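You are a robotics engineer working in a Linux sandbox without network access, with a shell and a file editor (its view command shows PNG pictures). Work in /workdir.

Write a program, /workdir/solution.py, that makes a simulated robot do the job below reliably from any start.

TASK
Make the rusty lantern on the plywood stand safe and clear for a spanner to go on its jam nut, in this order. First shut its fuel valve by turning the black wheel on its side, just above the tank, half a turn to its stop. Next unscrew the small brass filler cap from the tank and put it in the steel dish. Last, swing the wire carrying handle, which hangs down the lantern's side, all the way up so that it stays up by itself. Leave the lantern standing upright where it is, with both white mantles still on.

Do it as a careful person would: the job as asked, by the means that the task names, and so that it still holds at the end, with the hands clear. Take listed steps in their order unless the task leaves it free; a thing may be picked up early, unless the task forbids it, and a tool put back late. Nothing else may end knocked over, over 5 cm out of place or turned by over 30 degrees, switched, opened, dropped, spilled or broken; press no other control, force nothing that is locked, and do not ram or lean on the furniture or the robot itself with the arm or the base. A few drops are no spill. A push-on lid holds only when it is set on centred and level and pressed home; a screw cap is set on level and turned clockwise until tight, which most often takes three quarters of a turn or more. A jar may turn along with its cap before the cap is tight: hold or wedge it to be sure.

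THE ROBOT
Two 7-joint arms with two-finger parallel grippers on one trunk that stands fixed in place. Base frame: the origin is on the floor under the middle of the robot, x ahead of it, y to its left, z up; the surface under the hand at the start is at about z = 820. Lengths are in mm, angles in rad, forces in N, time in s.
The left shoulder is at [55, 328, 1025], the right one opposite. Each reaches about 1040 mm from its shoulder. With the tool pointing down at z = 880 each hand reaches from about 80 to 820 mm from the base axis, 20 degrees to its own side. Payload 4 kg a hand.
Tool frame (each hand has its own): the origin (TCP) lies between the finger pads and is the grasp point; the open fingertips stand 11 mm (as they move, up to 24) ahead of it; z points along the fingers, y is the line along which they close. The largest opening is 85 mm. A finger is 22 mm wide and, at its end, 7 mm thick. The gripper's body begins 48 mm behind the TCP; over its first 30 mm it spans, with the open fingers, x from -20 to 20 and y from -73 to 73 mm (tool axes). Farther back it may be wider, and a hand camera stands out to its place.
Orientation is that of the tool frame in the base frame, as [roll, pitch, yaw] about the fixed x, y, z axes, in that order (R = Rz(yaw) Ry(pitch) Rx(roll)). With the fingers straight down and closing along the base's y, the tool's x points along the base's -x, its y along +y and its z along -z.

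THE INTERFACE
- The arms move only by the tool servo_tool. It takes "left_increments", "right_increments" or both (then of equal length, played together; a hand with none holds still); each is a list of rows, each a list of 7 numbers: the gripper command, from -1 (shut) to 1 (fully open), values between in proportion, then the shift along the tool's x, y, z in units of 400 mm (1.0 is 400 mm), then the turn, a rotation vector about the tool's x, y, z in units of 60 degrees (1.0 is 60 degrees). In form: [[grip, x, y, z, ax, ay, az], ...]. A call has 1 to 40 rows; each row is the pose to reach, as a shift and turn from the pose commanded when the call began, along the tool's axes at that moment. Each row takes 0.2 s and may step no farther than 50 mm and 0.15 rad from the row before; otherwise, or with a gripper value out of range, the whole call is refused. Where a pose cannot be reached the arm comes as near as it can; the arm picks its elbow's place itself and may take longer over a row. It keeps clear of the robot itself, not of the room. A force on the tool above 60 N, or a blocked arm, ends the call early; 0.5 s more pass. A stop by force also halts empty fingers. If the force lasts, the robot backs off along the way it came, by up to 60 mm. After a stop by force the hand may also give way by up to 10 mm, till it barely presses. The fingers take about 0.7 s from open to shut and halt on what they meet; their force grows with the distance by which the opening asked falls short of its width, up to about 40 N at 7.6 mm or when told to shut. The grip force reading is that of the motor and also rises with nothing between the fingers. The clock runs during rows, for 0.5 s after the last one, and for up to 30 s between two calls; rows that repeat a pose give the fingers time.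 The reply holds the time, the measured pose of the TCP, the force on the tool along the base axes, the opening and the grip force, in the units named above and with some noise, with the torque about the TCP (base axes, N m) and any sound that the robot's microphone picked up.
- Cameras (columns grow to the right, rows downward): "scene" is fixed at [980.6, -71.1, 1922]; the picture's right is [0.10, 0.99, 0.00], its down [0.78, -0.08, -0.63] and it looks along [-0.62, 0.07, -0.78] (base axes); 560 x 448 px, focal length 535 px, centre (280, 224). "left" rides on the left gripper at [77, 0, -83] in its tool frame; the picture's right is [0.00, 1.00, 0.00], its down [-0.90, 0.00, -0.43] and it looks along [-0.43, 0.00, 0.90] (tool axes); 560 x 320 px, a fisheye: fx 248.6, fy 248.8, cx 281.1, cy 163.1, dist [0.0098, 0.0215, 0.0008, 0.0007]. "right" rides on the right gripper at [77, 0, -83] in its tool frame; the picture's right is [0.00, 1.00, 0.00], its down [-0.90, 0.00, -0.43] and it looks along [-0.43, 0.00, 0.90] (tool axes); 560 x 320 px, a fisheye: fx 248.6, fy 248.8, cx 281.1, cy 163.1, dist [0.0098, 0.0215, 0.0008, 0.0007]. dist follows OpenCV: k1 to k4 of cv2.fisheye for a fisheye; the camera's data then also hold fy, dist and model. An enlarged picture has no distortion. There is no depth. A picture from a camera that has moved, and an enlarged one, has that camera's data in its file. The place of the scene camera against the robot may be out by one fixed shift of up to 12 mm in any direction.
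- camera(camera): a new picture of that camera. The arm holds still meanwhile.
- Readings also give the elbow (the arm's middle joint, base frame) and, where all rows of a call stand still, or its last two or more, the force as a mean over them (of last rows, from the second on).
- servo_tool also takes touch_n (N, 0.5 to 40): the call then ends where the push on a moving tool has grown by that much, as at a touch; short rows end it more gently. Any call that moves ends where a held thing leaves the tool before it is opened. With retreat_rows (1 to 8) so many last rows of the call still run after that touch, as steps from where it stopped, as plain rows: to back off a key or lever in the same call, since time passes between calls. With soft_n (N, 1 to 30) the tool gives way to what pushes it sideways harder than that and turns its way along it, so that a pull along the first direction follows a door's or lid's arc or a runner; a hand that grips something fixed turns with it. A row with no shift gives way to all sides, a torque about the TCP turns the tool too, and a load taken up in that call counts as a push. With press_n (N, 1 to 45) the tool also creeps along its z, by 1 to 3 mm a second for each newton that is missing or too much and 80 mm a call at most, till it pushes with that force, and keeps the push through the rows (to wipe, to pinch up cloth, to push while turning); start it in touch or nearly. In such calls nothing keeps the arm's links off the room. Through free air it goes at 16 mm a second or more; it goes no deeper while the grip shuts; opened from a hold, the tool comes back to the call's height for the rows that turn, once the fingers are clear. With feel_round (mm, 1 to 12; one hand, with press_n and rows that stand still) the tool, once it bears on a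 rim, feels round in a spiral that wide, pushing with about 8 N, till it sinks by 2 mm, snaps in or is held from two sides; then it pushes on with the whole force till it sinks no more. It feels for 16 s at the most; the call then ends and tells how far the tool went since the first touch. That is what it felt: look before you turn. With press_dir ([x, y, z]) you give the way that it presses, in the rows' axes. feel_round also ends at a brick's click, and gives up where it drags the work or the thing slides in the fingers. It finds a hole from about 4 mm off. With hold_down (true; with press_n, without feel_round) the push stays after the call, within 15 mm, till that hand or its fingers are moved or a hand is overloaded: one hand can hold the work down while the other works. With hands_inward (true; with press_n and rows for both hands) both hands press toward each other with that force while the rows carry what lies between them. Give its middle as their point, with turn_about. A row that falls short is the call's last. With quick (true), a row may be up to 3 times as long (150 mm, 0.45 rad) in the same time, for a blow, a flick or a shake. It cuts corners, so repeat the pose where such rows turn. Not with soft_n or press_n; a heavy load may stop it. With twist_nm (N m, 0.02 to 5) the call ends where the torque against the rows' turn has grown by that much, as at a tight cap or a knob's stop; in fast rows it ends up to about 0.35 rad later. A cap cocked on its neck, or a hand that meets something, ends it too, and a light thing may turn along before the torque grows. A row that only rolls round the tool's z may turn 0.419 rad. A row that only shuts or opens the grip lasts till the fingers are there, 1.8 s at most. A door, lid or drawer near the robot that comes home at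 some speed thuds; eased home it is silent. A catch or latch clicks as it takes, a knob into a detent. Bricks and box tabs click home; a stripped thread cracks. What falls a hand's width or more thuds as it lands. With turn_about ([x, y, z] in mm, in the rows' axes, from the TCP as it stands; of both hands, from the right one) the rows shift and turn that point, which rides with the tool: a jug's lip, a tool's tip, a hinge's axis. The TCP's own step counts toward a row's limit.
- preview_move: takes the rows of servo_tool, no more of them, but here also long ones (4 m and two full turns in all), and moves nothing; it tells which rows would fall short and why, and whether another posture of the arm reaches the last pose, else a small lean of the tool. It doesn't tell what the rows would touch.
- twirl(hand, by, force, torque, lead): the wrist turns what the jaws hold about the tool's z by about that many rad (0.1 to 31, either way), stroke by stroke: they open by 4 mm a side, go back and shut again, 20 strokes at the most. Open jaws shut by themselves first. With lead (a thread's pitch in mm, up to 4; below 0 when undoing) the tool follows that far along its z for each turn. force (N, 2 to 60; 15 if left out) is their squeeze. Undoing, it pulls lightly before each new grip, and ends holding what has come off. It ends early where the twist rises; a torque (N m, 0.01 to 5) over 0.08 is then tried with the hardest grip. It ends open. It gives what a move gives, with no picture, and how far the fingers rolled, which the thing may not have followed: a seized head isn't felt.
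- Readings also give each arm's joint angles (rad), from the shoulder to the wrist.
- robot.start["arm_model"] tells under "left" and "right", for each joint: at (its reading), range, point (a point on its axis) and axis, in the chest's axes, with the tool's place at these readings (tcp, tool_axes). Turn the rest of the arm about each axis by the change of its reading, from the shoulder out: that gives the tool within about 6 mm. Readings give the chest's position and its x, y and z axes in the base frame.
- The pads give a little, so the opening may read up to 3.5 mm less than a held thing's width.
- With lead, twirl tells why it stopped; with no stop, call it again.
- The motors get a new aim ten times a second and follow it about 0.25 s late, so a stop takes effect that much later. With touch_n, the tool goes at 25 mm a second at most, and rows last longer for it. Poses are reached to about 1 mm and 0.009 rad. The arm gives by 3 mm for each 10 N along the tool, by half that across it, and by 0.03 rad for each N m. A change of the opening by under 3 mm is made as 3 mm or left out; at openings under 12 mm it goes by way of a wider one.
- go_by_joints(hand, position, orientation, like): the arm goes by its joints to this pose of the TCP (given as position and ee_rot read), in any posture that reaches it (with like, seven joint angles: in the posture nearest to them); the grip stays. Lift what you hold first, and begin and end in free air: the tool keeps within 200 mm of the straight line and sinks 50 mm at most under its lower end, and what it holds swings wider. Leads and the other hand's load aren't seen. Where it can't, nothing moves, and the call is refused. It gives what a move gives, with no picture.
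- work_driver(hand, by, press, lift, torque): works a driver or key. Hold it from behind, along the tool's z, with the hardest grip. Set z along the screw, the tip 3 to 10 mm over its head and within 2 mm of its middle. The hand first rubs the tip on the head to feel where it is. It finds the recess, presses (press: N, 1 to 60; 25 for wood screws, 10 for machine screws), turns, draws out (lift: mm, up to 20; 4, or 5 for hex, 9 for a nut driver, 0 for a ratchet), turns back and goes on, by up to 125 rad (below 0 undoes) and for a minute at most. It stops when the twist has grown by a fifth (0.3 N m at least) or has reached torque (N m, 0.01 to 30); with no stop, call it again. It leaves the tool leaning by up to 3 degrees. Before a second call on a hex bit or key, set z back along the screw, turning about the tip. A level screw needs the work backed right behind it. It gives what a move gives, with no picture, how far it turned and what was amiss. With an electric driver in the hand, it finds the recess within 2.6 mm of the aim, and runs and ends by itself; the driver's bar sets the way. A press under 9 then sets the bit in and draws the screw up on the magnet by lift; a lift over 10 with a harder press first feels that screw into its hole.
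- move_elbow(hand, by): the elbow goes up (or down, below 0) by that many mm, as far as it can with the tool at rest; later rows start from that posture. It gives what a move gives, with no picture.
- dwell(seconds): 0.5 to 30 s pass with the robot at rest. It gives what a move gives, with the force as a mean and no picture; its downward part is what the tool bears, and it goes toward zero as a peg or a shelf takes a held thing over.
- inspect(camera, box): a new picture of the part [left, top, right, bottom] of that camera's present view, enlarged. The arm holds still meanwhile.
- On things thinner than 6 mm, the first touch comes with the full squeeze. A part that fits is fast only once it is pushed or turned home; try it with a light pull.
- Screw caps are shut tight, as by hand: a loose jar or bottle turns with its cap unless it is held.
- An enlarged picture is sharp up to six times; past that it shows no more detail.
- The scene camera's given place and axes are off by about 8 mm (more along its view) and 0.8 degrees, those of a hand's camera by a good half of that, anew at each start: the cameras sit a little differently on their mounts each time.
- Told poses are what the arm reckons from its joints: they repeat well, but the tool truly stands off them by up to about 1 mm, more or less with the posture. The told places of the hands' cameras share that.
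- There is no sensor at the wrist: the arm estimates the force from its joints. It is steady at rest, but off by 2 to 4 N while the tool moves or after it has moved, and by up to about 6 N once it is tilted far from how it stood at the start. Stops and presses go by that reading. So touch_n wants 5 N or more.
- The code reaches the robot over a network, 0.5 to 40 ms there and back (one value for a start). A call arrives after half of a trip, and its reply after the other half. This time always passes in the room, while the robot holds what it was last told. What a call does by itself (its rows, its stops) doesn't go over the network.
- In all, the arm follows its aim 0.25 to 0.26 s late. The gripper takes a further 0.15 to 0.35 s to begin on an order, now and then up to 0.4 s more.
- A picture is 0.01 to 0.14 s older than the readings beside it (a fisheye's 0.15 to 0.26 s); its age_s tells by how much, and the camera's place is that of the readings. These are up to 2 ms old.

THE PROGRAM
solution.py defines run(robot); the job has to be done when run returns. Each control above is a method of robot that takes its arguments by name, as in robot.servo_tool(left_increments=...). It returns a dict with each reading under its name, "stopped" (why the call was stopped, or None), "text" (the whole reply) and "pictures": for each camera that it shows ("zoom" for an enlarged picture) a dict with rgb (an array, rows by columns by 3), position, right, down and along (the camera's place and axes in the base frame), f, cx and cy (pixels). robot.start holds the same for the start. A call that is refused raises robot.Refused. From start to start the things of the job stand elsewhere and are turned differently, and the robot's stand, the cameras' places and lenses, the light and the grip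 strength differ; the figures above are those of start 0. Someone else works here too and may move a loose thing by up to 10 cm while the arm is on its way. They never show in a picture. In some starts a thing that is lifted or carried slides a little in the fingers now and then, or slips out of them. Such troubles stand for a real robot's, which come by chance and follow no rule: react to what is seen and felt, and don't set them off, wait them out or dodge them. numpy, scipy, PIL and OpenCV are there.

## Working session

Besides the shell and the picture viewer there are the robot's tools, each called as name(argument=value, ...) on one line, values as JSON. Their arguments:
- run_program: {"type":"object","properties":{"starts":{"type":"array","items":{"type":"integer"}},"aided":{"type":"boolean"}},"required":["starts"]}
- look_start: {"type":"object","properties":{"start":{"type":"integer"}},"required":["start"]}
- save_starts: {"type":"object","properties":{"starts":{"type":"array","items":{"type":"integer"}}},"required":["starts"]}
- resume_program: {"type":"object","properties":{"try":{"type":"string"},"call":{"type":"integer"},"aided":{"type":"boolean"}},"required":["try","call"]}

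Start 0 reads:
time_s: 0.0
left_position: [373.5, 335.4, 1129.4]
left_ee_rot: [-3.142, 0.0, 3.14]
left_ft_force: [0.0, 0.0, 0.0]
left_ft_torque: [0.0, 0.0, 0.0]
left_opening: 85.3
left_grip_force: 0.2
left_joint angles: [-1.861, -0.255, -1.456, 1.567, -0.255, 1.604, -2.74]
left_elbow: [80.9, 218.9, 1430.0]
right_position: [373.5, -335.5, 1129.5]
right_ee_rot: [-3.14, 0.0, -3.142]
right_ft_force: [0.0, 0.0, 0.0]
right_ft_torque: [0.0, 0.0, 0.0]
right_opening: 85.3
right_grip_force: 0.1
right_joint angles: [-1.913, -0.384, -1.332, 1.569, -0.374, 1.66, -2.578]
right_elbow: [105.0, -172.9, 1412.8]
chest position: [0.1, 0.2, 1025.1]
chest axes: [[1.0, 0.0, 0.0], [0.0, 1.0, 0.0], [0.0, 0.0, 1.0]]
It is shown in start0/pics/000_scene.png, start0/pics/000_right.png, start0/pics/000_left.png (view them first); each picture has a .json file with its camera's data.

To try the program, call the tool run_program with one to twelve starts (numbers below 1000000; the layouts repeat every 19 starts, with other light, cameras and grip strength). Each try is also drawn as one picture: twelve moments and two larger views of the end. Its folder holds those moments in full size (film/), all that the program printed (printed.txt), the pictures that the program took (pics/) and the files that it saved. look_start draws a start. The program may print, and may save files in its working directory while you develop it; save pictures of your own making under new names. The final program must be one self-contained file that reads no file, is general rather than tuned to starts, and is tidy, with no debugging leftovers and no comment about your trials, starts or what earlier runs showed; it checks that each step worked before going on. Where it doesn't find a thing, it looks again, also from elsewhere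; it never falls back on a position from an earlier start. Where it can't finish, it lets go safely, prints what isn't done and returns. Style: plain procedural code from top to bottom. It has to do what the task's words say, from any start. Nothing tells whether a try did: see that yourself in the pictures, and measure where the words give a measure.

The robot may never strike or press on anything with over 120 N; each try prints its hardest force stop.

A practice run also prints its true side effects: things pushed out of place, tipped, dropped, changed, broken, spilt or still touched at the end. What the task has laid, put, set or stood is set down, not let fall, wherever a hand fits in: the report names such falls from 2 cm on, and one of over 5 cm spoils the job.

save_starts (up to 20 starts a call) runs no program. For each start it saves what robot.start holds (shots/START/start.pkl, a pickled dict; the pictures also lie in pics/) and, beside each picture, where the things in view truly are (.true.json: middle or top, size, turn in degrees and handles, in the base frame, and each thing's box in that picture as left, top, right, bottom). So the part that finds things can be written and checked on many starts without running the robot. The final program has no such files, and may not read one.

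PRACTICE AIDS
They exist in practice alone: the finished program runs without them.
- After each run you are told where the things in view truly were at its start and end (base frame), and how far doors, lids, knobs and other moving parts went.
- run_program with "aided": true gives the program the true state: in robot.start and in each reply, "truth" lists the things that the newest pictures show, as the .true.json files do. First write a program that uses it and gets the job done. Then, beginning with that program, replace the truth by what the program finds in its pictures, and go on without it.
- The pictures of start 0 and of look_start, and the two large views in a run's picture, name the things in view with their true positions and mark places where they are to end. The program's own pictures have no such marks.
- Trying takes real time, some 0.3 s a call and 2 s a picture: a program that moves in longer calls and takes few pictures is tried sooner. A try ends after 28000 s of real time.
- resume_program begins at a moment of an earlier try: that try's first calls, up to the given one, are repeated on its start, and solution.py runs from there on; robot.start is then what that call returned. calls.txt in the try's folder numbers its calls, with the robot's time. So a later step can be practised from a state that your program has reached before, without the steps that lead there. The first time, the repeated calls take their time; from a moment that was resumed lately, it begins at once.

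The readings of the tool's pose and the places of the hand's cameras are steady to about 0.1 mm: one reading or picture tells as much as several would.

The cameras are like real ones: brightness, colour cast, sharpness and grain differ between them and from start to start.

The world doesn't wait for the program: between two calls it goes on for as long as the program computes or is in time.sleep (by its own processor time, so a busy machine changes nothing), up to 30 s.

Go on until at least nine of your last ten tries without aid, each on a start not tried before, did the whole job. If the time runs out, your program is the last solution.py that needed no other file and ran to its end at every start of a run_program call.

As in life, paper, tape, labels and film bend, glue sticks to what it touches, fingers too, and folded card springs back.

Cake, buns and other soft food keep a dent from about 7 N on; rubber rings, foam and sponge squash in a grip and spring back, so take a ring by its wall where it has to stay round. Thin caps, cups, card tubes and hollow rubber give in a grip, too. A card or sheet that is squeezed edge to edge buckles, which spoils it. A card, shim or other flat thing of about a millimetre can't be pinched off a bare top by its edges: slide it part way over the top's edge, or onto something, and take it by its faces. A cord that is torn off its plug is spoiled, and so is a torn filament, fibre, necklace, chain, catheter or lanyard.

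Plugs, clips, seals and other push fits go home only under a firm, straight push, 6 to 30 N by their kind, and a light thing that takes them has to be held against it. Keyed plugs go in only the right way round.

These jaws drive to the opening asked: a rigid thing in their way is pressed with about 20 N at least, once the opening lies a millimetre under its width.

```bash
cd /workdir && ls -laR . | head -50 && cat start0/pics/*.json; nproc; free -g; python3 -c "import cv2, scipy, numpy; print(cv2.__version__, scipy.__version__, numpy.__version__)"; pip list 2>/dev/null
```

```text
.:
total 16
drwxr-xr-x  4 agent agent 4096 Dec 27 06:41 .
drwxr-xr-x 22 root  root  4096 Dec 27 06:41 ..
drwxr-xr-x  2 agent agent 4096 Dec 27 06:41 pics
drwxr-xr-x  3 agent agent 4096 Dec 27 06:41 start0

./pics:
total 8
drwxr-xr-x 2 agent agent 4096 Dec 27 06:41 .
drwxr-xr-x 4 agent agent 4096 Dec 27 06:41 ..

./start0:
total 12
drwxr-xr-x 3 agent agent 4096 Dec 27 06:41 .
drwxr-xr-x 4 agent agent 4096 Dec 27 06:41 ..
drwxr-xr-x 2 agent agent 4096 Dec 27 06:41 pics

./start0/pics:
total 932
drwxr-xr-x 2 agent agent   4096 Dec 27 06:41 .
drwxr-xr-x 3 agent agent   4096 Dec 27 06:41 ..
-rw-r--r-- 1 agent agent    266 Jan  1  1970 000_left.json
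-rw-r--r-- 1 agent agent 246227 Jan  1  1970 000_left.png
-rw-r--r-- 1 agent agent    270 Jan  1  1970 000_right.json
-rw-r--r-- 1 agent agent 284018 Jan  1  1970 000_right.png
-rw-r--r-- 1 agent agent    193 Jan  1  1970 000_scene.json
-rw-r--r-- 1 agent agent 395780 Jan  1  1970 000_scene.png
{"position": [296.5, 334.7, 1212.8], "right": [-0.0004, 1.0, -0.0], "down": [0.9026, 0.0004, 0.4307], "along": [0.4307, 0.0001, -0.9026], "f": 248.6, "cx": 281.1, "cy": 163.1, "fy": 248.8, "dist": [0.0098, 0.0215, 0.0008, 0.0007], "model": "fisheye", "age_s": 0.206}{"position": [296.5, -336.2, 1211.6], "right": [-0.0007, 1.0, -0.0007], "down": [0.9021, 0.001, 0.4314], "along": [0.4314, -0.0003, -0.9021], "f": 248.6, "cx": 281.1, "cy": 163.1, "fy": 248.8, "dist": [0.0098, 0.0215, 0.0008, 0.0007], "model": "fisheye", "age_s": 0.254}{"position": [980.6, -71.1, 1922.0], "right": [0.1047, 0.9945, 0.0], "down": [0.7757, -0.0817, -0.6258], "along": [-0.6224, 0.0655, -0.78], "f": 535.0, "cx": 280.0, "cy": 224.0, "age_s": 0.118}2
               total        used        free      shared  buff/cache   available
Mem:               3           0           3           0           0           3
Swap:              0           0           0
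4.12.0 1.16.1 2.3.5
```

View /workdir/start0/pics/000_scene.png

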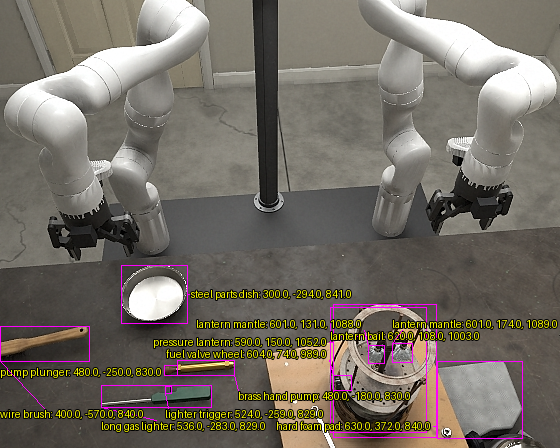

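View /workdir/start0/pics/000_right.png

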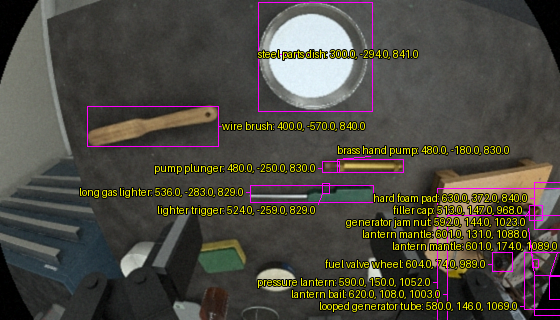

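View /workdir/start0/pics/000_left.png

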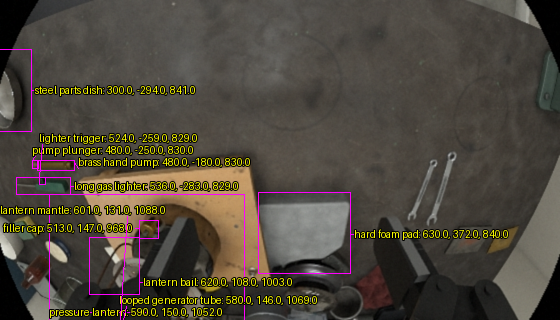

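save_starts(starts=[0,1,2,3,4,5,6,7,8,9,10,11,12,13,14,15,16,17,18])

```text
shots/0: start.pkl, pics/000_scene.true.json, pics/000_right.true.json, pics/000_left.true.json
shots/1: start.pkl, pics/000_scene.true.json, pics/000_right.true.json, pics/000_left.true.json
shots/2: start.pkl, pics/000_scene.true.json, pics/000_right.true.json, pics/000_left.true.json
shots/3: start.pkl, pics/000_scene.true.json, pics/000_right.true.json, pics/000_left.true.json
shots/4: start.pkl, pics/000_scene.true.json, pics/000_right.true.json, pics/000_left.true.json
shots/5: start.pkl, pics/000_scene.true.json, pics/000_right.true.json, pics/000_left.true.json
shots/6: start.pkl, pics/000_scene.true.json, pics/000_right.true.json, pics/000_left.true.json
shots/7: start.pkl, pics/000_scene.true.json, pics/000_right.true.json, pics/000_left.true.json
shots/8: start.pkl, pics/000_scene.true.json, pics/000_right.true.json, pics/000_left.true.json
shots/9: start.pkl, pics/000_scene.true.json, pics/000_right.true.json, pics/000_left.true.json
shots/10: start.pkl, pics/000_scene.true.json, pics/000_right.true.json, pics/000_left.true.json
shots/11: start.pkl, pics/000_scene.true.json, pics/000_right.true.json, pics/000_left.true.json
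shots/12: start.pkl, pics/000_scene.true.json, pics/000_right.true.json, pics/000_left.true.json
shots/13: start.pkl, pics/000_scene.true.json, pics/000_right.true.json, pics/000_left.true.json
shots/14: start.pkl, pics/000_scene.true.json, pics/000_right.true.json, pics/000_left.true.json
shots/15: start.pkl, pics/000_scene.true.json, pics/000_right.true.json, pics/000_left.true.json
shots/16: start.pkl, pics/000_scene.true.json, pics/000_right.true.json, pics/000_left.true.json
shots/17: start.pkl, pics/000_scene.true.json, pics/000_right.true.json, pics/000_left.true.json
shots/18: start.pkl, pics/000_scene.true.json, pics/000_right.true.json, pics/000_left.true.json
```

```bash
cd /workdir && cat shots/0/pics/000_scene.true.json; echo; cat shots/0/pics/000_right.true.json; echo; python3 -c "
import pickle
d=pickle.load(open('shots/0/start.pkl','rb'))
for k,v in d.items():
    if k=='pictures':
        for c,p in v.items(): print(c,{a:(b if a!='rgb' else b.shape) for a,b in p.items()})
    else: print(k,':',v)
"
```

```text
{"time_s": 0.0, "things": [{"name": "fuel valve wheel", "centre": [604.0, 74.0, 989.0], "handles": [[604.0, 71.0, 989.0]], "moves": "turns", "axis": [0.05, -1.0, 0.0], "pivot": [604.0, 76.0, 989.0], "now": 180.0, "shut_open": [0.0, 180.0], "box": [333, 375, 351, 390]}, {"name": "pressure lantern", "centre": [590.0, 150.0, 1052.0], "size": [151.0, 171.0, 334.0], "yaw": -90.0, "tilt": 0, "foot_top_z": [885.0, 1219.0], "box": [333, 304, 436, 437]}, {"name": "parts dish", "top": [300.0, -294.0, 834.0], "size": [94.0, 94.0], "yaw": 110.0}, {"name": "lantern bail", "centre": [620.0, 108.0, 1003.0], "handles": [[636.0, 81.0, 918.0]], "moves": "turns", "axis": [-0.89, -0.46, 0.0], "pivot": [600.0, 150.0, 1122.0], "now": -0.0, "shut_open": [0.0, 160.0], "box":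 [330, 307, 426, 432]}, {"name": "lantern mantle", "centre": [601.0, 174.0, 1089.0], "size": [33.0, 26.0, 36.0], "yaw": -90.0, "tilt": 180, "foot_top_z": [1071.0, 1107.0], "box": [392, 343, 412, 362]}, {"name": "filler cap", "centre": [513.0, 147.0, 968.0], "size": [22.0, 22.0, 18.0], "yaw": -90.0, "tilt": 0, "foot_top_z": [959.0, 977.0]}, {"name": "looped generator tube", "centre": [580.0, 146.0, 1069.0], "size": [11.0, 30.0, 100.0], "yaw": -90.0, "tilt": 0, "foot_top_z": [1019.0, 1119.0]}, {"name": "steel parts dish", "centre": [300.0, -294.0, 841.0], "size": [150.0, 146.0, 42.0], "yaw": 110.0, "tilt": 0, "foot_top_z": [820.0, 862.0], "box": [121, 265, 187, 323]}, {"name": "lantern mantle", "centre": [601.0, 131.0, 1088.0], "size": [26.0, 20.0, 37.0], "yaw": -90.0, "tilt": 180, "foot_top_z": [1069.0, 1107.0], "box": [368, 345, 384, 363]}, {"name": "generator jam nut", "centre": [592.0, 144.0, 1023.0], "handles": [[592.0, 144.0, 1023.0]], "moves": "turns", "axis": [0.0, 0.0, 1.0], "pivot": [592.0, 144.0, 1020.0], "now": 0.0, "shut_open": [0.0, 1440.0]}, {"name": "pump plunger", "centre": [480.0, -250.0, 830.0], "handles": [[480.0, -261.0, 830.0]], "moves": "slides", "axis": [0.0, -1.0, 0.0], "now": 0.0, "shut_open": [0.0, 90.0], "box": [164, 365, 177, 375]}, {"name": "lighter trigger", "centre": [524.0, -259.0, 829.0], "moves": "slides", "axis": [0.0, 1.0, 0.0], "now": -0.0, "shut_open": [0.0, 9.0], "box": [165, 386, 171, 393]}, {"name": "brass hand pump", "centre": [480.0, -180.0, 830.0], "size": [20.0, 24.0, 120.0], "yaw": 90.0, "tilt": 90, "foot_top_z": [820.0, 840.0], "box": [177, 360, 234, 375]}, {"name": "long gas lighter", "centre": [536.0, -283.0, 829.0], "size": [226.0, 27.0, 19.0], "yaw": -90.0, "tilt": 0, "foot_top_z": [820.0, 839.0], "box": [101, 385, 211, 407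]}, {"name": "hard foam pad", "centre": [630.0, 372.0, 840.0], "size": [165.0, 190.0, 40.0], "yaw": -90.0, "tilt": 0, "foot_top_z": [820.0, 860.0], "box": [437, 361, 522, 438]}, {"name": "wire brush", "centre": [400.0, -570.0, 840.0], "size": [266.0, 30.0, 40.0], "yaw": -82.0, "tilt": 0, "foot_top_z": [820.0, 860.0], "handles": [[389.0, -495.0, 853.0]], "box": [0, 326, 89, 361]}]}
{"time_s": 0.0, "things": [{"name": "fuel valve wheel", "centre": [604.0, 74.0, 989.0], "handles": [[604.0, 71.0, 989.0]], "moves": "turns", "axis": [0.05, -1.0, 0.0], "pivot": [604.0, 76.0, 989.0], "now": 180.0, "shut_open": [0.0, 180.0], "box": [492, 252, 512, 271]}, {"name": "pressure lantern", "centre": [590.0, 150.0, 1052.0], "size": [151.0, 171.0, 334.0], "yaw": -90.0, "tilt": 0, "foot_top_z": [885.0, 1219.0], "box": [437, 188, 577, 375]}, {"name": "parts dish", "top": [300.0, -294.0, 834.0], "size": [94.0, 94.0], "yaw": 110.0}, {"name": "lantern bail", "centre": [620.0, 108.0, 1003.0], "handles": [[636.0, 81.0, 918.0]], "moves": "turns", "axis": [-0.89, -0.46, 0.0], "pivot": [600.0, 150.0, 1122.0], "now": -0.0, "shut_open": [0.0, 160.0], "box": [447, 215, 575, 365]}, {"name": "lantern mantle", "centre": [601.0, 174.0, 1089.0], "size": [33.0, 26.0, 36.0], "yaw": -90.0, "tilt": 180, "foot_top_z": [1071.0, 1107.0], "box": [549, 276, 565, 299]}, {"name": "filler cap", "centre": [513.0, 147.0, 968.0], "size": [22.0, 22.0, 18.0], "yaw": -90.0, "tilt": 0, "foot_top_z": [959.0, 977.0], "box": [529, 205, 542, 220]}, {"name": "looped generator tube", "centre": [580.0, 146.0, 1069.0], "size": [11.0, 30.0, 100.0], "yaw": -90.0, "tilt": 0, "foot_top_z": [1019.0, 1119.0], "box": [524, 252, 570, 309]}, {"name": "steel parts dish", "centre": [300.0, -294.0, 841.0], "size": [150.0, 146.0, 42.0], "yaw": 110.0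, "tilt": 0, "foot_top_z": [820.0, 862.0], "box": [258, 2, 372, 111]}, {"name": "lantern mantle", "centre": [601.0, 131.0, 1088.0], "size": [26.0, 20.0, 37.0], "yaw": -90.0, "tilt": 180, "foot_top_z": [1069.0, 1107.0], "box": [534, 275, 565, 315]}, {"name": "generator jam nut", "centre": [592.0, 144.0, 1023.0], "handles": [[592.0, 144.0, 1023.0]], "moves": "turns", "axis": [0.0, 0.0, 1.0], "pivot": [592.0, 144.0, 1020.0], "now": 0.0, "shut_open": [0.0, 1440.0], "box": [532, 259, 538, 267]}, {"name": "pump plunger", "centre": [480.0, -250.0, 830.0], "handles": [[480.0, -261.0, 830.0]], "moves": "slides", "axis": [0.0, -1.0, 0.0], "now": 0.0, "shut_open": [0.0, 90.0], "box": [322, 161, 339, 172]}, {"name": "lighter trigger", "centre": [524.0, -259.0, 829.0], "moves": "slides", "axis": [0.0, 1.0, 0.0], "now": -0.0, "shut_open": [0.0, 9.0], "box": [322, 183, 329, 193]}, {"name": "brass hand pump", "centre": [480.0, -180.0, 830.0], "size": [20.0, 24.0, 120.0], "yaw": 90.0, "tilt": 90, "foot_top_z": [820.0, 840.0], "box": [337, 159, 403, 172]}, {"name": "long gas lighter", "centre": [536.0, -283.0, 829.0], "size": [226.0, 27.0, 19.0], "yaw": -90.0, "tilt": 0, "foot_top_z": [820.0, 839.0], "box": [250, 185, 373, 202]}, {"name": "hard foam pad", "centre": [630.0, 372.0, 840.0], "size": [165.0, 190.0, 40.0], "yaw": -90.0, "tilt": 0, "foot_top_z": [820.0, 860.0], "box": [534, 182, 562, 229]}, {"name": "wire brush", "centre": [400.0, -570.0, 840.0], "size": [266.0, 30.0, 40.0], "yaw": -82.0, "tilt": 0, "foot_top_z": [820.0, 860.0], "handles": [[389.0, -495.0, 853.0]], "box": [87, 106, 218, 146]}]}
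stopped : None
text : time_s: 0.0
left_position: [373.5, 335.4, 1129.4]
left_ee_rot: [-3.142, 0.0, 3.14]
left_ft_force: [0.0, 0.0, 0.0]
left_ft_torque: [0.0, 0.0, 0.0]
left_opening: 85.3
left_grip_force: 0.2
left_joint angles: [-1.861, -0.255, -1.456, 1.567, -0.255, 1.604, -2.74]
left_elbow: [80.9, 218.9, 1430.0]
right_position: [373.5, -335.5, 1129.5]
right_ee_rot: [-3.14, 0.0, -3.142]
right_ft_force: [0.0, 0.0, 0.0]
right_ft_torque: [0.0, 0.0, 0.0]
right_opening: 85.3
right_grip_force: 0.1
right_joint angles: [-1.913, -0.384, -1.332, 1.569, -0.374, 1.66, -2.578]
right_elbow: [105.0, -172.9, 1412.8]
chest position: [0.1, 0.2, 1025.1]
chest axes: [[1.0, 0.0, 0.0], [0.0, 1.0, 0.0], [0.0, 0.0, 1.0]]
time_s : 0.0
left_position : [373.5, 335.4, 1129.4]
left_ee_rot : [-3.142, 0.0, 3.14]
left_ft_force : [0.0, 0.0, 0.0]
left_ft_torque : [0.0, 0.0, 0.0]
left_opening : 85.3
left_grip_force : 0.2
left_joint angles : [-1.861, -0.255, -1.456, 1.567, -0.255, 1.604, -2.74]
left_elbow : [80.9, 218.9, 1430.0]
right_position : [373.5, -335.5, 1129.5]
right_ee_rot : [-3.14, 0.0, -3.142]
right_ft_force : [0.0, 0.0, 0.0]
right_ft_torque : [0.0, 0.0, 0.0]
right_opening : 85.3
right_grip_force : 0.1
right_joint angles : [-1.913, -0.384, -1.332, 1.569, -0.374, 1.66, -2.578]
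right_elbow : [105.0, -172.9, 1412.8]
chest position : [0.1, 0.2, 1025.1]
chest axes : [[1.0, 0.0, 0.0], [0.0, 1.0, 0.0], [0.0, 0.0, 1.0]]
scene {'position': array([ 980.6,  -71.1, 1922. ]), 'right': array([0.1047, 0.9945, 0.    ]), 'down': array([ 0.7757, -0.0817, -0.6258]), 'along': array([-0.6224,  0.0655, -0.78  ]), 'f': 535.0, 'cx': 280.0, 'cy': 224.0, 'age_s': 0.118, 'rgb': (448, 560, 3)}
right {'position': array([ 296.5, -336.2, 1211.6]), 'right': array([-7.e-04,  1.e+00, -7.e-04]), 'down': array([0.9021, 0.001 , 0.4314]), 'along': array([ 4.314e-01, -3.000e-04, -9.021e-01]), 'f': 248.6, 'cx': 281.1, 'cy': 163.1, 'fy': 248.8, 'dist': array([0.0098, 0.0215, 0.0008, 0.0007]), 'model': 'fisheye', 'age_s': 0.254, 'rgb': (320, 560, 3)}
left {'position': array([ 296.5,  334.7, 1212.8]), 'right': array([-4.e-04,  1.e+00, -0.e+00]), 'down': array([9.026e-01, 4.000e-04, 4.307e-01]), 'along': array([ 4.307e-01,  1.000e-04, -9.026e-01]), 'f': 248.6, 'cx': 281.1, 'cy': 163.1, 'fy': 248.8, 'dist': array([0.0098, 0.0215, 0.0008, 0.0007]), 'model': 'fisheye', 'age_s': 0.206, 'rgb': (320, 560, 3)}
arm_model : {'left': {'at': [-1.86, -0.25517, -1.4556, 1.56731, -0.25412, 1.60343, -2.74087], 'range': [[-3.05433, 3.05433], [-2.19911, 2.19911], [-3.05433, 3.05433], [0.03491, 2.53073], [-3.05433, 3.05433], [-2.04204, 2.04204], [-3.05433, 3.05433]], 'point': [[60.0, 330.0, -128.4], [54.8, 328.5, 0.0], [63.9, 275.7, 203.6], [81.5, 219.2, 405.5], [275.8, 294.6, 410.7], [373.4, 335.6, 414.1], [373.5, 335.4, 246.7]], 'axis': [[0.0, 0.0, -1.0], [-0.9585, -0.2852, 0.0], [0.072, -0.242, 0.9676], [-0.3843, 0.8885, 0.2508], [0.9207, 0.389, 0.0324], [-0.3892, 0.9212, -0.0005], [0.0001, -0.0005, -1.0]], 'slides': [False, False, False, False, False, False, False], 'tcp': [373.5, 335.3, 104.6], 'tool_axes':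 [[-1.0, 0.0009, -0.0001], [0.0009, 1.0, -0.0005], [0.0001, -0.0005, -1.0]]}, 'right': {'at': [-1.91375, -0.3838, -1.33099, 1.56905, -0.37367, 1.66033, -2.57715], 'range': [[-3.05433, 3.05433], [-2.19911, 2.19911], [-3.05433, 3.05433], [0.03491, 2.53073], [-3.05433, 3.05433], [-2.04204, 2.04204], [-3.05433, 3.05433]], 'point': [[60.0, -330.0, -128.4], [54.9, -328.2, 0.0], [75.4, -251.8, 195.1], [105.3, -172.7, 387.8], [283.9, -279.0, 404.4], [373.1, -335.4, 414.0], [373.3, -335.4, 246.5]], 'axis': [[0.0, 0.0, 1.0], [0.9418, -0.3362, 0.0], [-0.1259, -0.3527, -0.9272], [0.5265, 0.7684, -0.3638], [-0.841, 0.5334, -0.0905], [0.5356, 0.8445, -0.0003], [-0.0008, 0.0009, 1.0]], 'slides': [False, False, False, False, False, False, False], 'tcp': [373.5, -335.5, 104.5], 'tool_axes': [[-1.0, 0.0008, -0.0008], [0.0008, 1.0, -0.0009], [0.0008, -0.0009, -1.0]]}}
```

```bash
cd /workdir && mkdir -p work && python3 -c "
import cv2,numpy as np
for nm,rng in (('a',range(0,9)),('b',range(9,19))):
    ims=[cv2.imread(f'shots/{i}/pics/000_scene.png') for i in rng]
    for i,im in zip(rng,ims): cv2.putText(im,str(i),(5,25),0,0.9,(0,255,255),2)
    while len(ims)%3: ims.append(ims[0]*0)
    cv2.imwrite(f'work/scenes_{nm}.png',np.vstack([np.hstack(ims[i:i+3]) for i in range(0,len(ims),3)]))
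"
```

```text
(no output)
```

View /workdir/work/scenes_a.png

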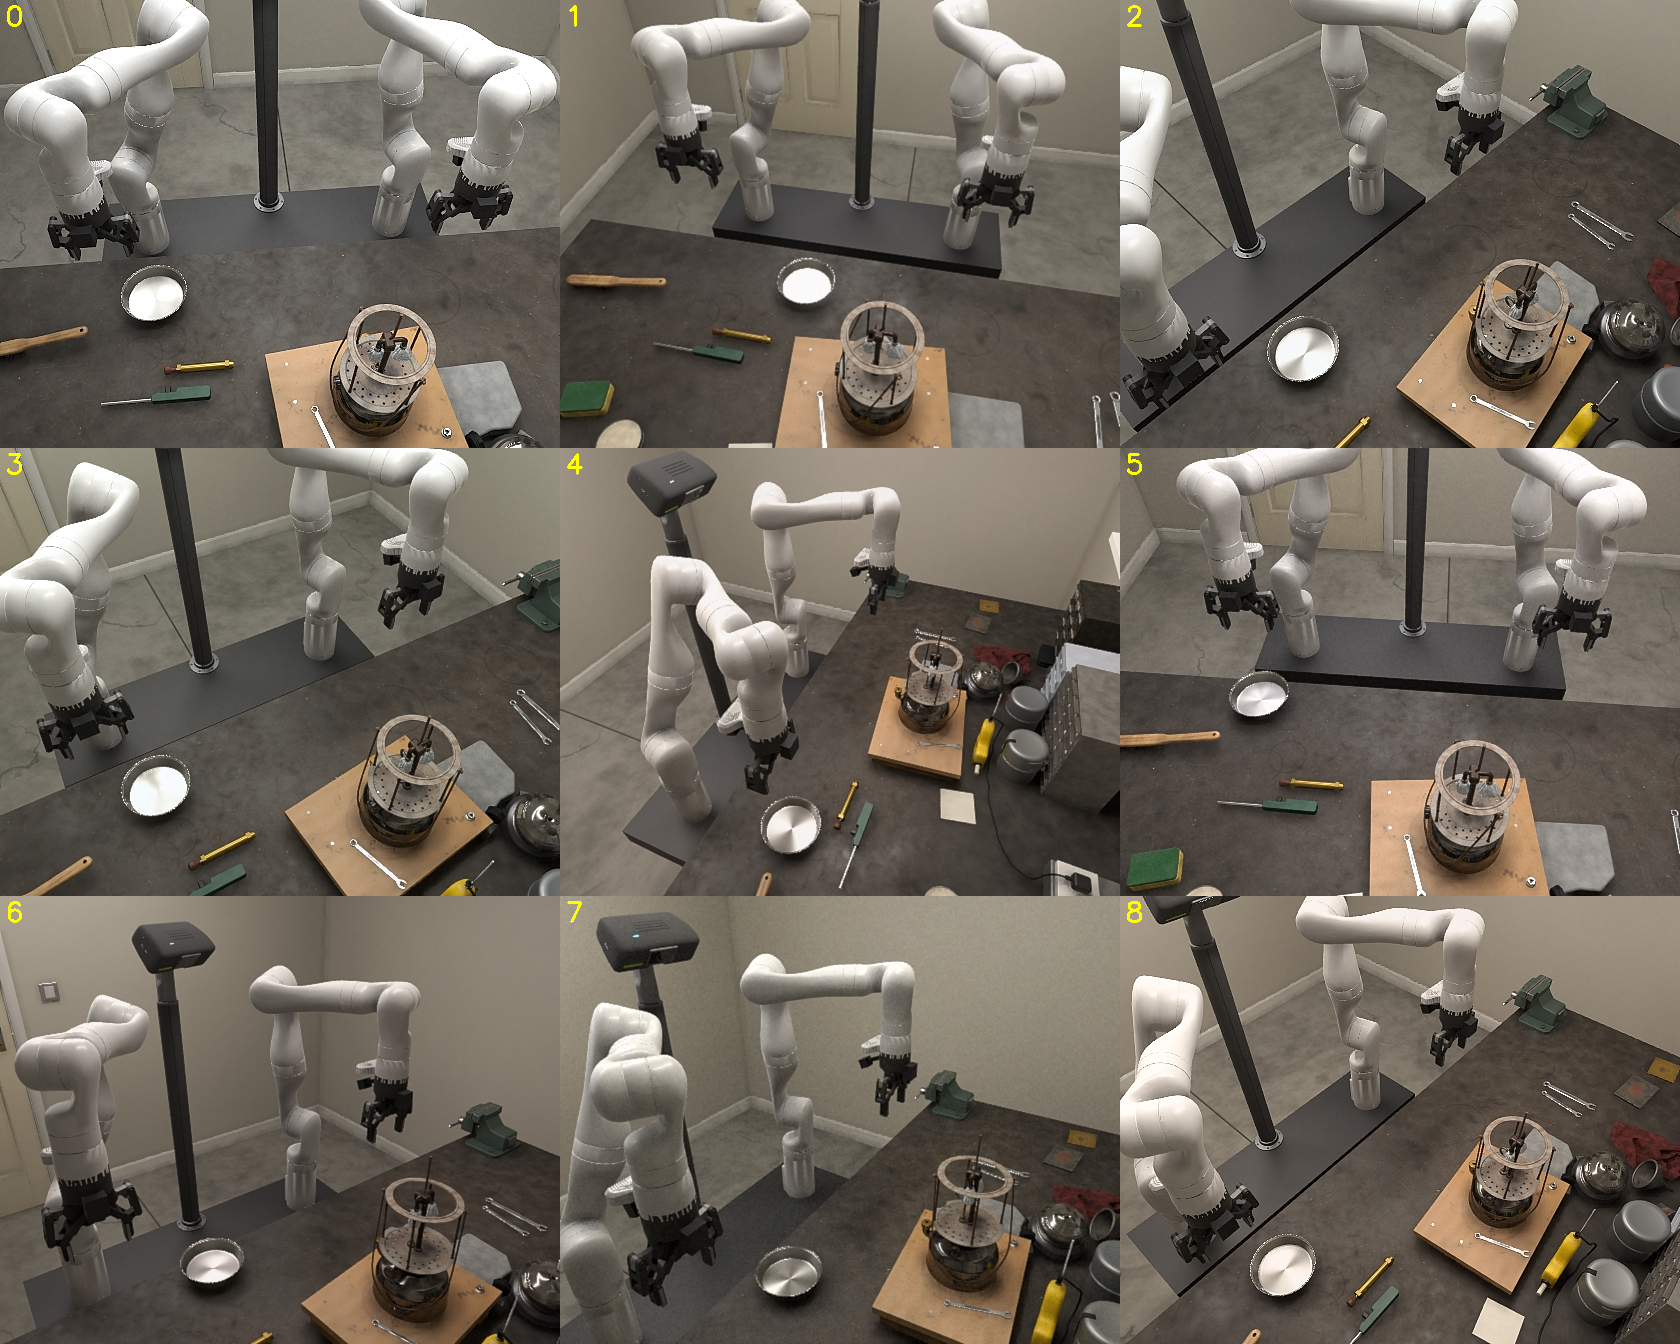

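View /workdir/work/scenes_b.png

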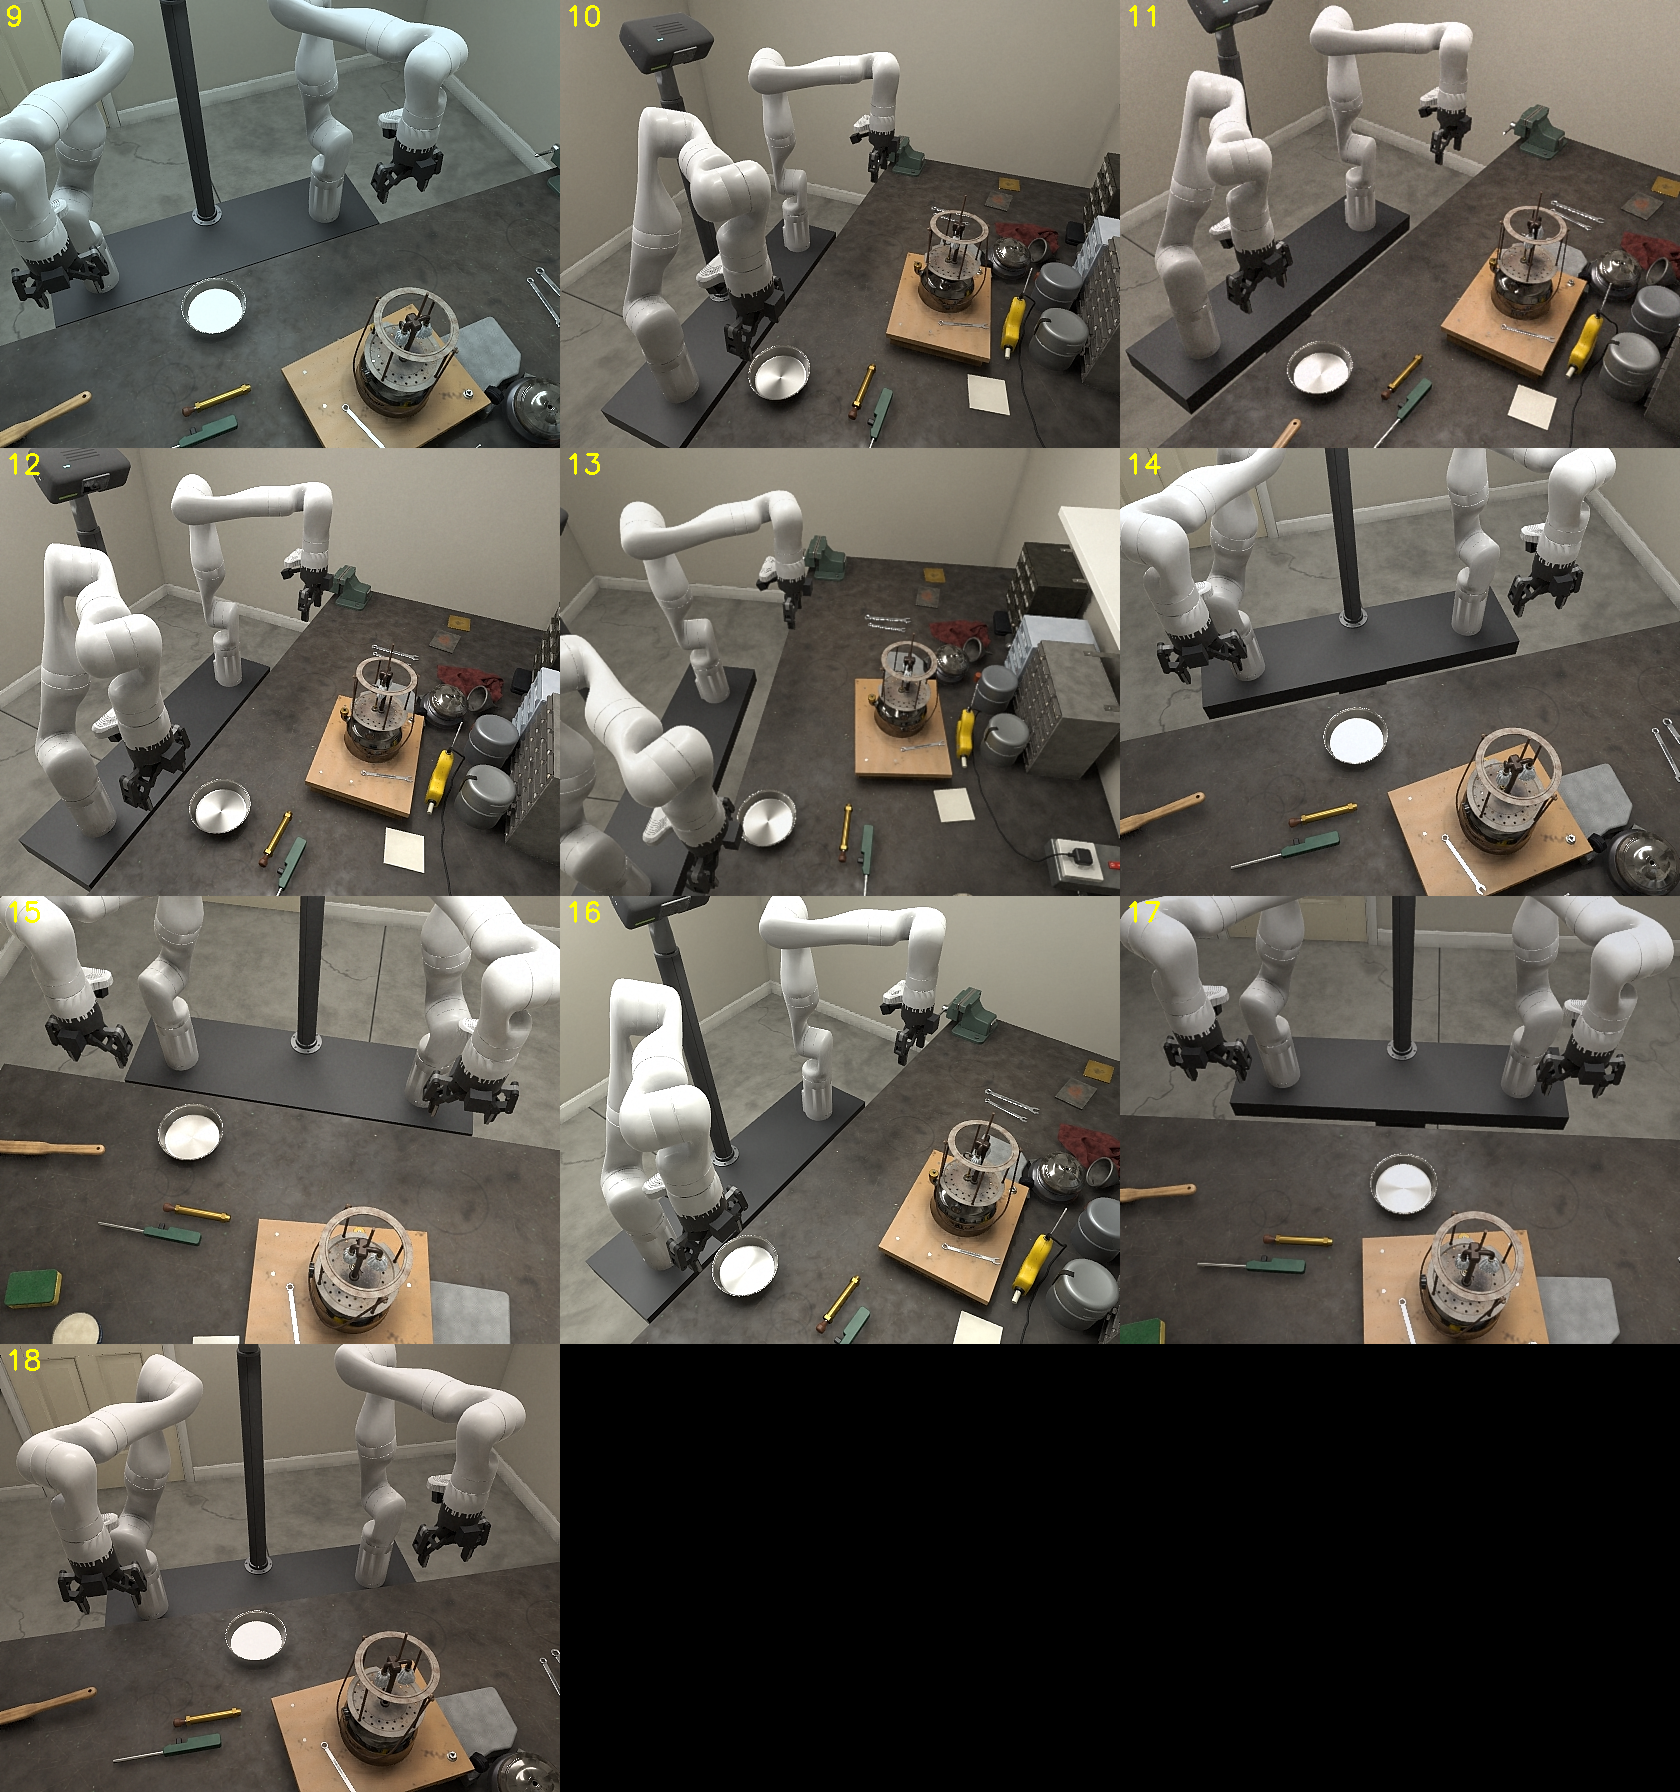

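```bash
cd /workdir && cat > work/truth.py <<'E'
import json,glob,numpy as np
def truth(s):
    T={}
    for f in glob.glob(f'/workdir/shots/{s}/pics/*.true.json'):
        for t in json.load(open(f))['things']:
            n=t['name']
            if n=='lantern mantle': n+=str(t['centre'])
            T[n]=t
    return T
E
python3 -c "
import sys; sys.path.insert(0,'work')
from truth import *
import pickle
for s in range(19):
    T=truth(s)
    L=T['pressure lantern']; w=T.get('fuel valve wheel'); b=T.get('lantern bail'); c=T.get('filler cap'); d=T.get('steel parts dish')
    st=pickle.load(open(f'shots/{s}/start.pkl','rb'))
    print(s,'L',L['centre'],L['yaw'],L['size'],L['foot_top_z'],'| W',w and (w['pivot'],w['axis'],w['now']),'| cap',c and c['centre'],'| dish',d and d['centre'])
    print('     bail',b and (b['pivot'],b['axis'],b['handles'],b['now'],b['shut_open']), st['left_position'], st['right_position'], st['pictures']['scene']['position'])
"

```

```text
0 L [590.0, 150.0, 1052.0] -90.0 [151.0, 171.0, 334.0] [885.0, 1219.0] | W ([604.0, 76.0, 989.0], [0.05, -1.0, 0.0], 180.0) | cap [513.0, 147.0, 968.0] | dish [300.0, -294.0, 841.0]
     bail ([600.0, 150.0, 1122.0], [-0.89, -0.46, 0.0], [[636.0, 81.0, 918.0]], -0.0, [0.0, 160.0]) [373.5, 335.4, 1129.4] [373.5, -335.5, 1129.5] [ 980.6  -71.1 1922. ]
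1 L [690.0, 150.0, 1052.0] -90.0 [151.0, 171.0, 334.0] [885.0, 1219.0] | W ([704.0, 76.0, 989.0], [0.05, -1.0, 0.0], 180.0) | cap [613.0, 147.0, 968.0] | dish [406.0, -74.0, 841.0]
     bail ([700.0, 150.0, 1122.0], [-0.89, -0.46, 0.0], [[736.0, 81.0, 918.0]], -0.0, [0.0, 160.0]) [373.6, 335.9, 1129.8] [373.6, -334.9, 1129.4] [1118.7  166.1 1801.4]
2 L [640.0, 150.0, 1052.0] -90.0 [151.0, 171.0, 334.0] [885.0, 1219.0] | W ([654.0, 76.0, 989.0], [0.05, -1.0, 0.0], 180.0) | cap [563.0, 147.0, 968.0] | dish [332.0, -119.0, 841.0]
     bail ([650.0, 150.0, 1122.0], [-0.89, -0.46, 0.0], [[686.0, 81.0, 918.0]], -0.0, [0.0, 160.0]) [373.7, 335.3, 1129.6] [373.9, -334.9, 1129.4] [ 830.9 -359.6 1915.2]
3 L [640.0, 150.0, 1052.0] -90.0 [151.0, 171.0, 334.0] [885.0, 1219.0] | W ([654.0, 76.0, 989.0], [0.05, -1.0, 0.0], 180.0) | cap [563.0, 147.0, 968.0] | dish [337.0, -265.0, 841.0]
     bail ([650.0, 150.0, 1122.0], [-0.89, -0.46, 0.0], [[686.0, 81.0, 918.0]], -0.0, [0.0, 160.0]) [373.7, 335.5, 1129.4] [374.1, -335.7, 1129.1] [ 966.  -292.8 1885.5]
4 L [590.0, 150.0, 1052.0] -90.0 [151.0, 171.0, 334.0] [885.0, 1219.0] | W ([604.0, 76.0, 989.0], [0.05, -1.0, 0.0], 180.0) | cap [513.0, 147.0, 968.0] | dish [374.0, -312.0, 841.0]
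     bail ([600.0, 150.0, 1122.0], [-0.89, -0.46, 0.0], [[636.0, 81.0, 918.0]], -0.0, [0.0, 160.0]) [374.1, 335.6, 1129.5] [373.8, -335.5, 1129.4] [ 653.7 -702.3 1801.4]
5 L [690.0, 150.0, 1052.0] -90.0 [151.0, 171.0, 334.0] [885.0, 1219.0] | W ([704.0, 76.0, 989.0], [0.05, -1.0, 0.0], 180.0) | cap [613.0, 147.0, 968.0] | dish [348.0, -373.0, 841.0]
     bail ([700.0, 150.0, 1122.0], [-0.89, -0.46, 0.0], [[736.0, 81.0, 918.0]], -0.0, [0.0, 160.0]) [373.3, 335.1, 1129.4] [374.1, -335.1, 1129.7] [1140.8   56.9 1872.4]
6 L [590.0, 200.0, 1052.0] -90.0 [151.0, 171.0, 334.0] [885.0, 1219.0] | W ([604.0, 126.0, 989.0], [0.05, -1.0, 0.0], 180.0) | cap [513.0, 197.0, 968.0] | dish None
     bail ([600.0, 200.0, 1122.0], [-0.89, -0.46, 0.0], [[636.0, 131.0, 918.0]], -0.0, [0.0, 160.0]) [373.5, 335.3, 1129.4] [373.7, -335.5, 1129.3] [1031.1 -435.9 1640.2]
7 L [640.0, 150.0, 1052.0] -90.0 [151.0, 171.0, 334.0] [885.0, 1219.0] | W ([654.0, 76.0, 989.0], [0.05, -1.0, 0.0], 180.0) | cap [563.0, 147.0, 968.0] | dish None
     bail ([650.0, 150.0, 1122.0], [-0.89, -0.46, 0.0], [[686.0, 81.0, 918.0]], -0.0, [0.0, 160.0]) [373.7, 335.4, 1129.5] [373.2, -335.0, 1129.0] [ 862.3 -625.2 1668. ]
8 L [640.0, 200.0, 1052.0] -90.0 [151.0, 171.0, 334.0] [885.0, 1219.0] | W ([654.0, 126.0, 989.0], [0.05, -1.0, 0.0], 180.0) | cap [563.0, 197.0, 968.0] | dish [357.0, -257.0, 841.0]
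     bail ([650.0, 200.0, 1122.0], [-0.89, -0.46, 0.0], [[686.0, 131.0, 918.0]], -0.0, [0.0, 160.0]) [373.6, 334.9, 1129.4] [374.1, -335.5, 1129.7] [ 868.6 -426.4 1897.8]
9 L [640.0, 200.0, 1052.0] -90.0 [151.0, 171.0, 334.0] [885.0, 1219.0] | W ([654.0, 126.0, 989.0], [0.05, -1.0, 0.0], 180.0) | cap [563.0, 197.0, 968.0] | dish [323.0, -84.0, 841.0]
     bail ([650.0, 200.0, 1122.0], [-0.89, -0.46, 0.0], [[686.0, 131.0, 918.0]], -0.0, [0.0, 160.0]) [373.5, 335.4, 1129.6] [373.8, -335.0, 1129.4] [ 973.2 -184.  1901.3]
10 L [640.0, 150.0, 1052.0] -90.0 [151.0, 171.0, 334.0] [885.0, 1219.0] | W ([654.0, 76.0, 989.0], [0.05, -1.0, 0.0], 180.0) | cap [563.0, 147.0, 968.0] | dish [329.0, -245.0, 841.0]
     bail ([650.0, 150.0, 1122.0], [-0.89, -0.46, 0.0], [[686.0, 81.0, 918.0]], -0.0, [0.0, 160.0]) [373.6, 335.7, 1129.6] [373.9, -335.0, 1129.3] [ 690.3 -697.2 1729.1]
11 L [690.0, 200.0, 1052.0] -90.0 [151.0, 171.0, 334.0] [885.0, 1219.0] | W ([704.0, 126.0, 989.0], [0.05, -1.0, 0.0], 180.0) | cap [613.0, 197.0, 968.0] | dish [424.0, -256.0, 841.0]
     bail ([700.0, 200.0, 1122.0], [-0.89, -0.46, 0.0], [[736.0, 131.0, 918.0]], -0.0, [0.0, 160.0]) [373.8, 335.5, 1129.4] [373.2, -335.4, 1129.2] [1069.8 -824.5 1965.9]
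12 L [640.0, 150.0, 1052.0] -90.0 [151.0, 171.0, 334.0] [885.0, 1219.0] | W ([654.0, 76.0, 989.0], [0.05, -1.0, 0.0], 180.0) | cap [563.0, 147.0, 968.0] | dish [374.0, -196.0, 841.0]
     bail ([650.0, 150.0, 1122.0], [-0.89, -0.46, 0.0], [[686.0, 81.0, 918.0]], -0.0, [0.0, 160.0]) [373.3, 335.2, 1129.0] [373.4, -335.5, 1128.8] [ 744.9 -620.4 1758.7]
13 L [690.0, 200.0, 1052.0] -90.0 [151.0, 171.0, 334.0] [885.0, 1219.0] | W ([704.0, 126.0, 989.0], [0.05, -1.0, 0.0], 180.0) | cap [613.0, 197.0, 968.0] | dish [376.0, -143.0, 841.0]
     bail ([700.0, 200.0, 1122.0], [-0.89, -0.46, 0.0], [[736.0, 131.0, 918.0]], -0.0, [0.0, 160.0]) [372.7, 335.5, 1128.9] [373.6, -335.3, 1129.2] [ 619.2 -575.  1895. ]
14 L [690.0, 150.0, 1052.0] -90.0 [151.0, 171.0, 334.0] [885.0, 1219.0] | W ([704.0, 76.0, 989.0], [0.05, -1.0, 0.0], 180.0) | cap [613.0, 147.0, 968.0] | dish [421.0, -86.0, 841.0]
     bail ([700.0, 150.0, 1122.0], [-0.89, -0.46, 0.0], [[736.0, 81.0, 918.0]], -0.0, [0.0, 160.0]) [373.7, 335.7, 1129.8] [374.1, -335.9, 1130.0] [1010.6 -147.5 1904.8]
15 L [640.0, 200.0, 1052.0] -90.0 [151.0, 171.0, 334.0] [885.0, 1219.0] | W ([654.0, 126.0, 989.0], [0.05, -1.0, 0.0], 180.0) | cap [563.0, 197.0, 968.0] | dish [351.0, -204.0, 841.0]
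     bail ([650.0, 200.0, 1122.0], [-0.89, -0.46, 0.0], [[686.0, 131.0, 918.0]], -0.0, [0.0, 160.0]) [373.0, 336.0, 1129.5] [373.9, -335.2, 1129.4] [ 936.2  120.8 1943.5]
16 L [640.0, 150.0, 1052.0] -90.0 [151.0, 171.0, 334.0] [885.0, 1219.0] | W ([654.0, 76.0, 989.0], [0.05, -1.0, 0.0], 180.0) | cap [563.0, 147.0, 968.0] | dish [310.0, -258.0, 841.0]
     bail ([650.0, 150.0, 1122.0], [-0.89, -0.46, 0.0], [[686.0, 81.0, 918.0]], -0.0, [0.0, 160.0]) [374.0, 335.5, 1129.7] [373.8, -335.1, 1129.3] [ 794.6 -538.7 1851. ]
17 L [690.0, 150.0, 1052.0] -90.0 [151.0, 171.0, 334.0] [885.0, 1219.0] | W ([704.0, 76.0, 989.0], [0.05, -1.0, 0.0], 180.0) | cap [613.0, 147.0, 968.0] | dish [445.0, 27.0, 841.0]
     bail ([700.0, 150.0, 1122.0], [-0.89, -0.46, 0.0], [[736.0, 81.0, 918.0]], -0.0, [0.0, 160.0]) [374.2, 335.4, 1128.8] [373.5, -334.8, 1129.1] [1003.5   30.  1925.8]
18 L [590.0, 150.0, 1052.0] -90.0 [151.0, 171.0, 334.0] [885.0, 1219.0] | W ([604.0, 76.0, 989.0], [0.05, -1.0, 0.0], 180.0) | cap [513.0, 147.0, 968.0] | dish None
     bail ([600.0, 150.0, 1122.0], [-0.89, -0.46, 0.0], [[636.0, 81.0, 918.0]], -0.0, [0.0, 160.0]) [373.5, 335.9, 1129.2] [373.9, -335.2, 1129.5] [ 998.  -122.4 1832.3]
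```

```bash
cd /workdir && cat > work/lib0.py <<'E'
import numpy as np
from scipy.spatial.transform import Rotation as Rot

def unit(v):
    v=np.asarray(v,float); return v/np.linalg.norm(v)
def pose(r,hand):
    return np.array(r[hand+'_position'],float), Rot.from_euler('xyz',r[hand+'_ee_rot']).as_matrix()
def frame(z,x):
    z=unit(z); x=np.asarray(x,float); x=unit(x-z*(x@z)); return np.column_stack([x,np.cross(z,x),z])
def rows_to(p0,R0,way,grip,step=40,turn=0.13):
    rows=[];p,R=p0,R0
    for p1,R1 in way:
        rv=Rot.from_matrix(R.T@R1).as_rotvec()
        n=int(max(1,np.ceil(np.linalg.norm(p1-p)/step),np.ceil(np.linalg.norm(rv)/turn)))
        for i in range(1,n+1):
            pi=p+(p1-p)*i/n; Ri=R@Rot.from_rotvec(rv*i/n).as_matrix()
            rows.append([grip,*(R0.T@(pi-p0)/400),*(Rot.from_matrix(R0.T@Ri).as_rotvec()/(np.pi/3))])
        p,R=p1,R1
    return [[float(v) for v in r] for r in rows]
S={}
def move(robot,hand,p,R,grip=1,step=40,turn=0.13,**kw):
    p0,R0=pose(S['r'],hand)
    rows=rows_to(p0,R0,[(np.array(p,float),R)],grip,step,turn)
    r=robot.servo_tool(**{hand+'_increments':rows[:40]},**kw); S['r']=r
    p1,R1=pose(r,hand)
    print(hand,'->',np.round(p),'err',np.round(p1-p,1),round(np.linalg.norm(Rot.from_matrix(R.T@R1).as_rotvec()),3),r['stopped'],'F',r[hand+'_ft_force'],'T',r[hand+'_ft_torque'],'op',r[hand+'_opening'],'q',r[hand+'_joint angles'],'elb',r[hand+'_elbow'])
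    if len(rows)>40 and not r['stopped']: return move(robot,hand,p,R,grip,step,turn,**kw)
    return r
def T(r,name):
    return [t for t in r['truth'] if t['name']==name][0]
E
cat work/lib0.py > solution.py; cat >> solution.py <<'E'
def run(robot):
    S['r']=robot.start
    print(robot.start.keys())
    r=robot.inspect(camera='scene',box=[320,290,460,440])
    print(r['text']); print(r.keys(), {k:(v if k!='rgb' else v.shape) for k,v in r['pictures']['zoom'].items()})
    C=np.array([600,150,0.])
    # right hand from -y
    Rw=frame([0,1,-0.1],[0,0,1])
    r=robot.preview_move(right_increments=rows_to(*pose(S['r'],'right'),[(C+[4,-260,1000],Rw)],1))
    print(r['text'])
    r=move(robot,'right',C+[4,-260,1000],Rw)
    print(r['text']); print(r['pictures'].keys())
    robot.camera(camera='right')
    r=robot.inspect(camera='right',box=[200,40,360,200])
    print({k:(v if k!='rgb' else v.shape) for k,v in r['pictures']['zoom'].items()})
    Rl=frame([1,-0.2,-0.3],[0,0,1])
    r=move(robot,'left',C+[-260,40,1020],Rl)
    robot.camera(camera='left')
    robot.inspect(camera='left',box=[200,60,360,220])
    robot.camera(camera='scene')
E
```

```text
(no output)
```

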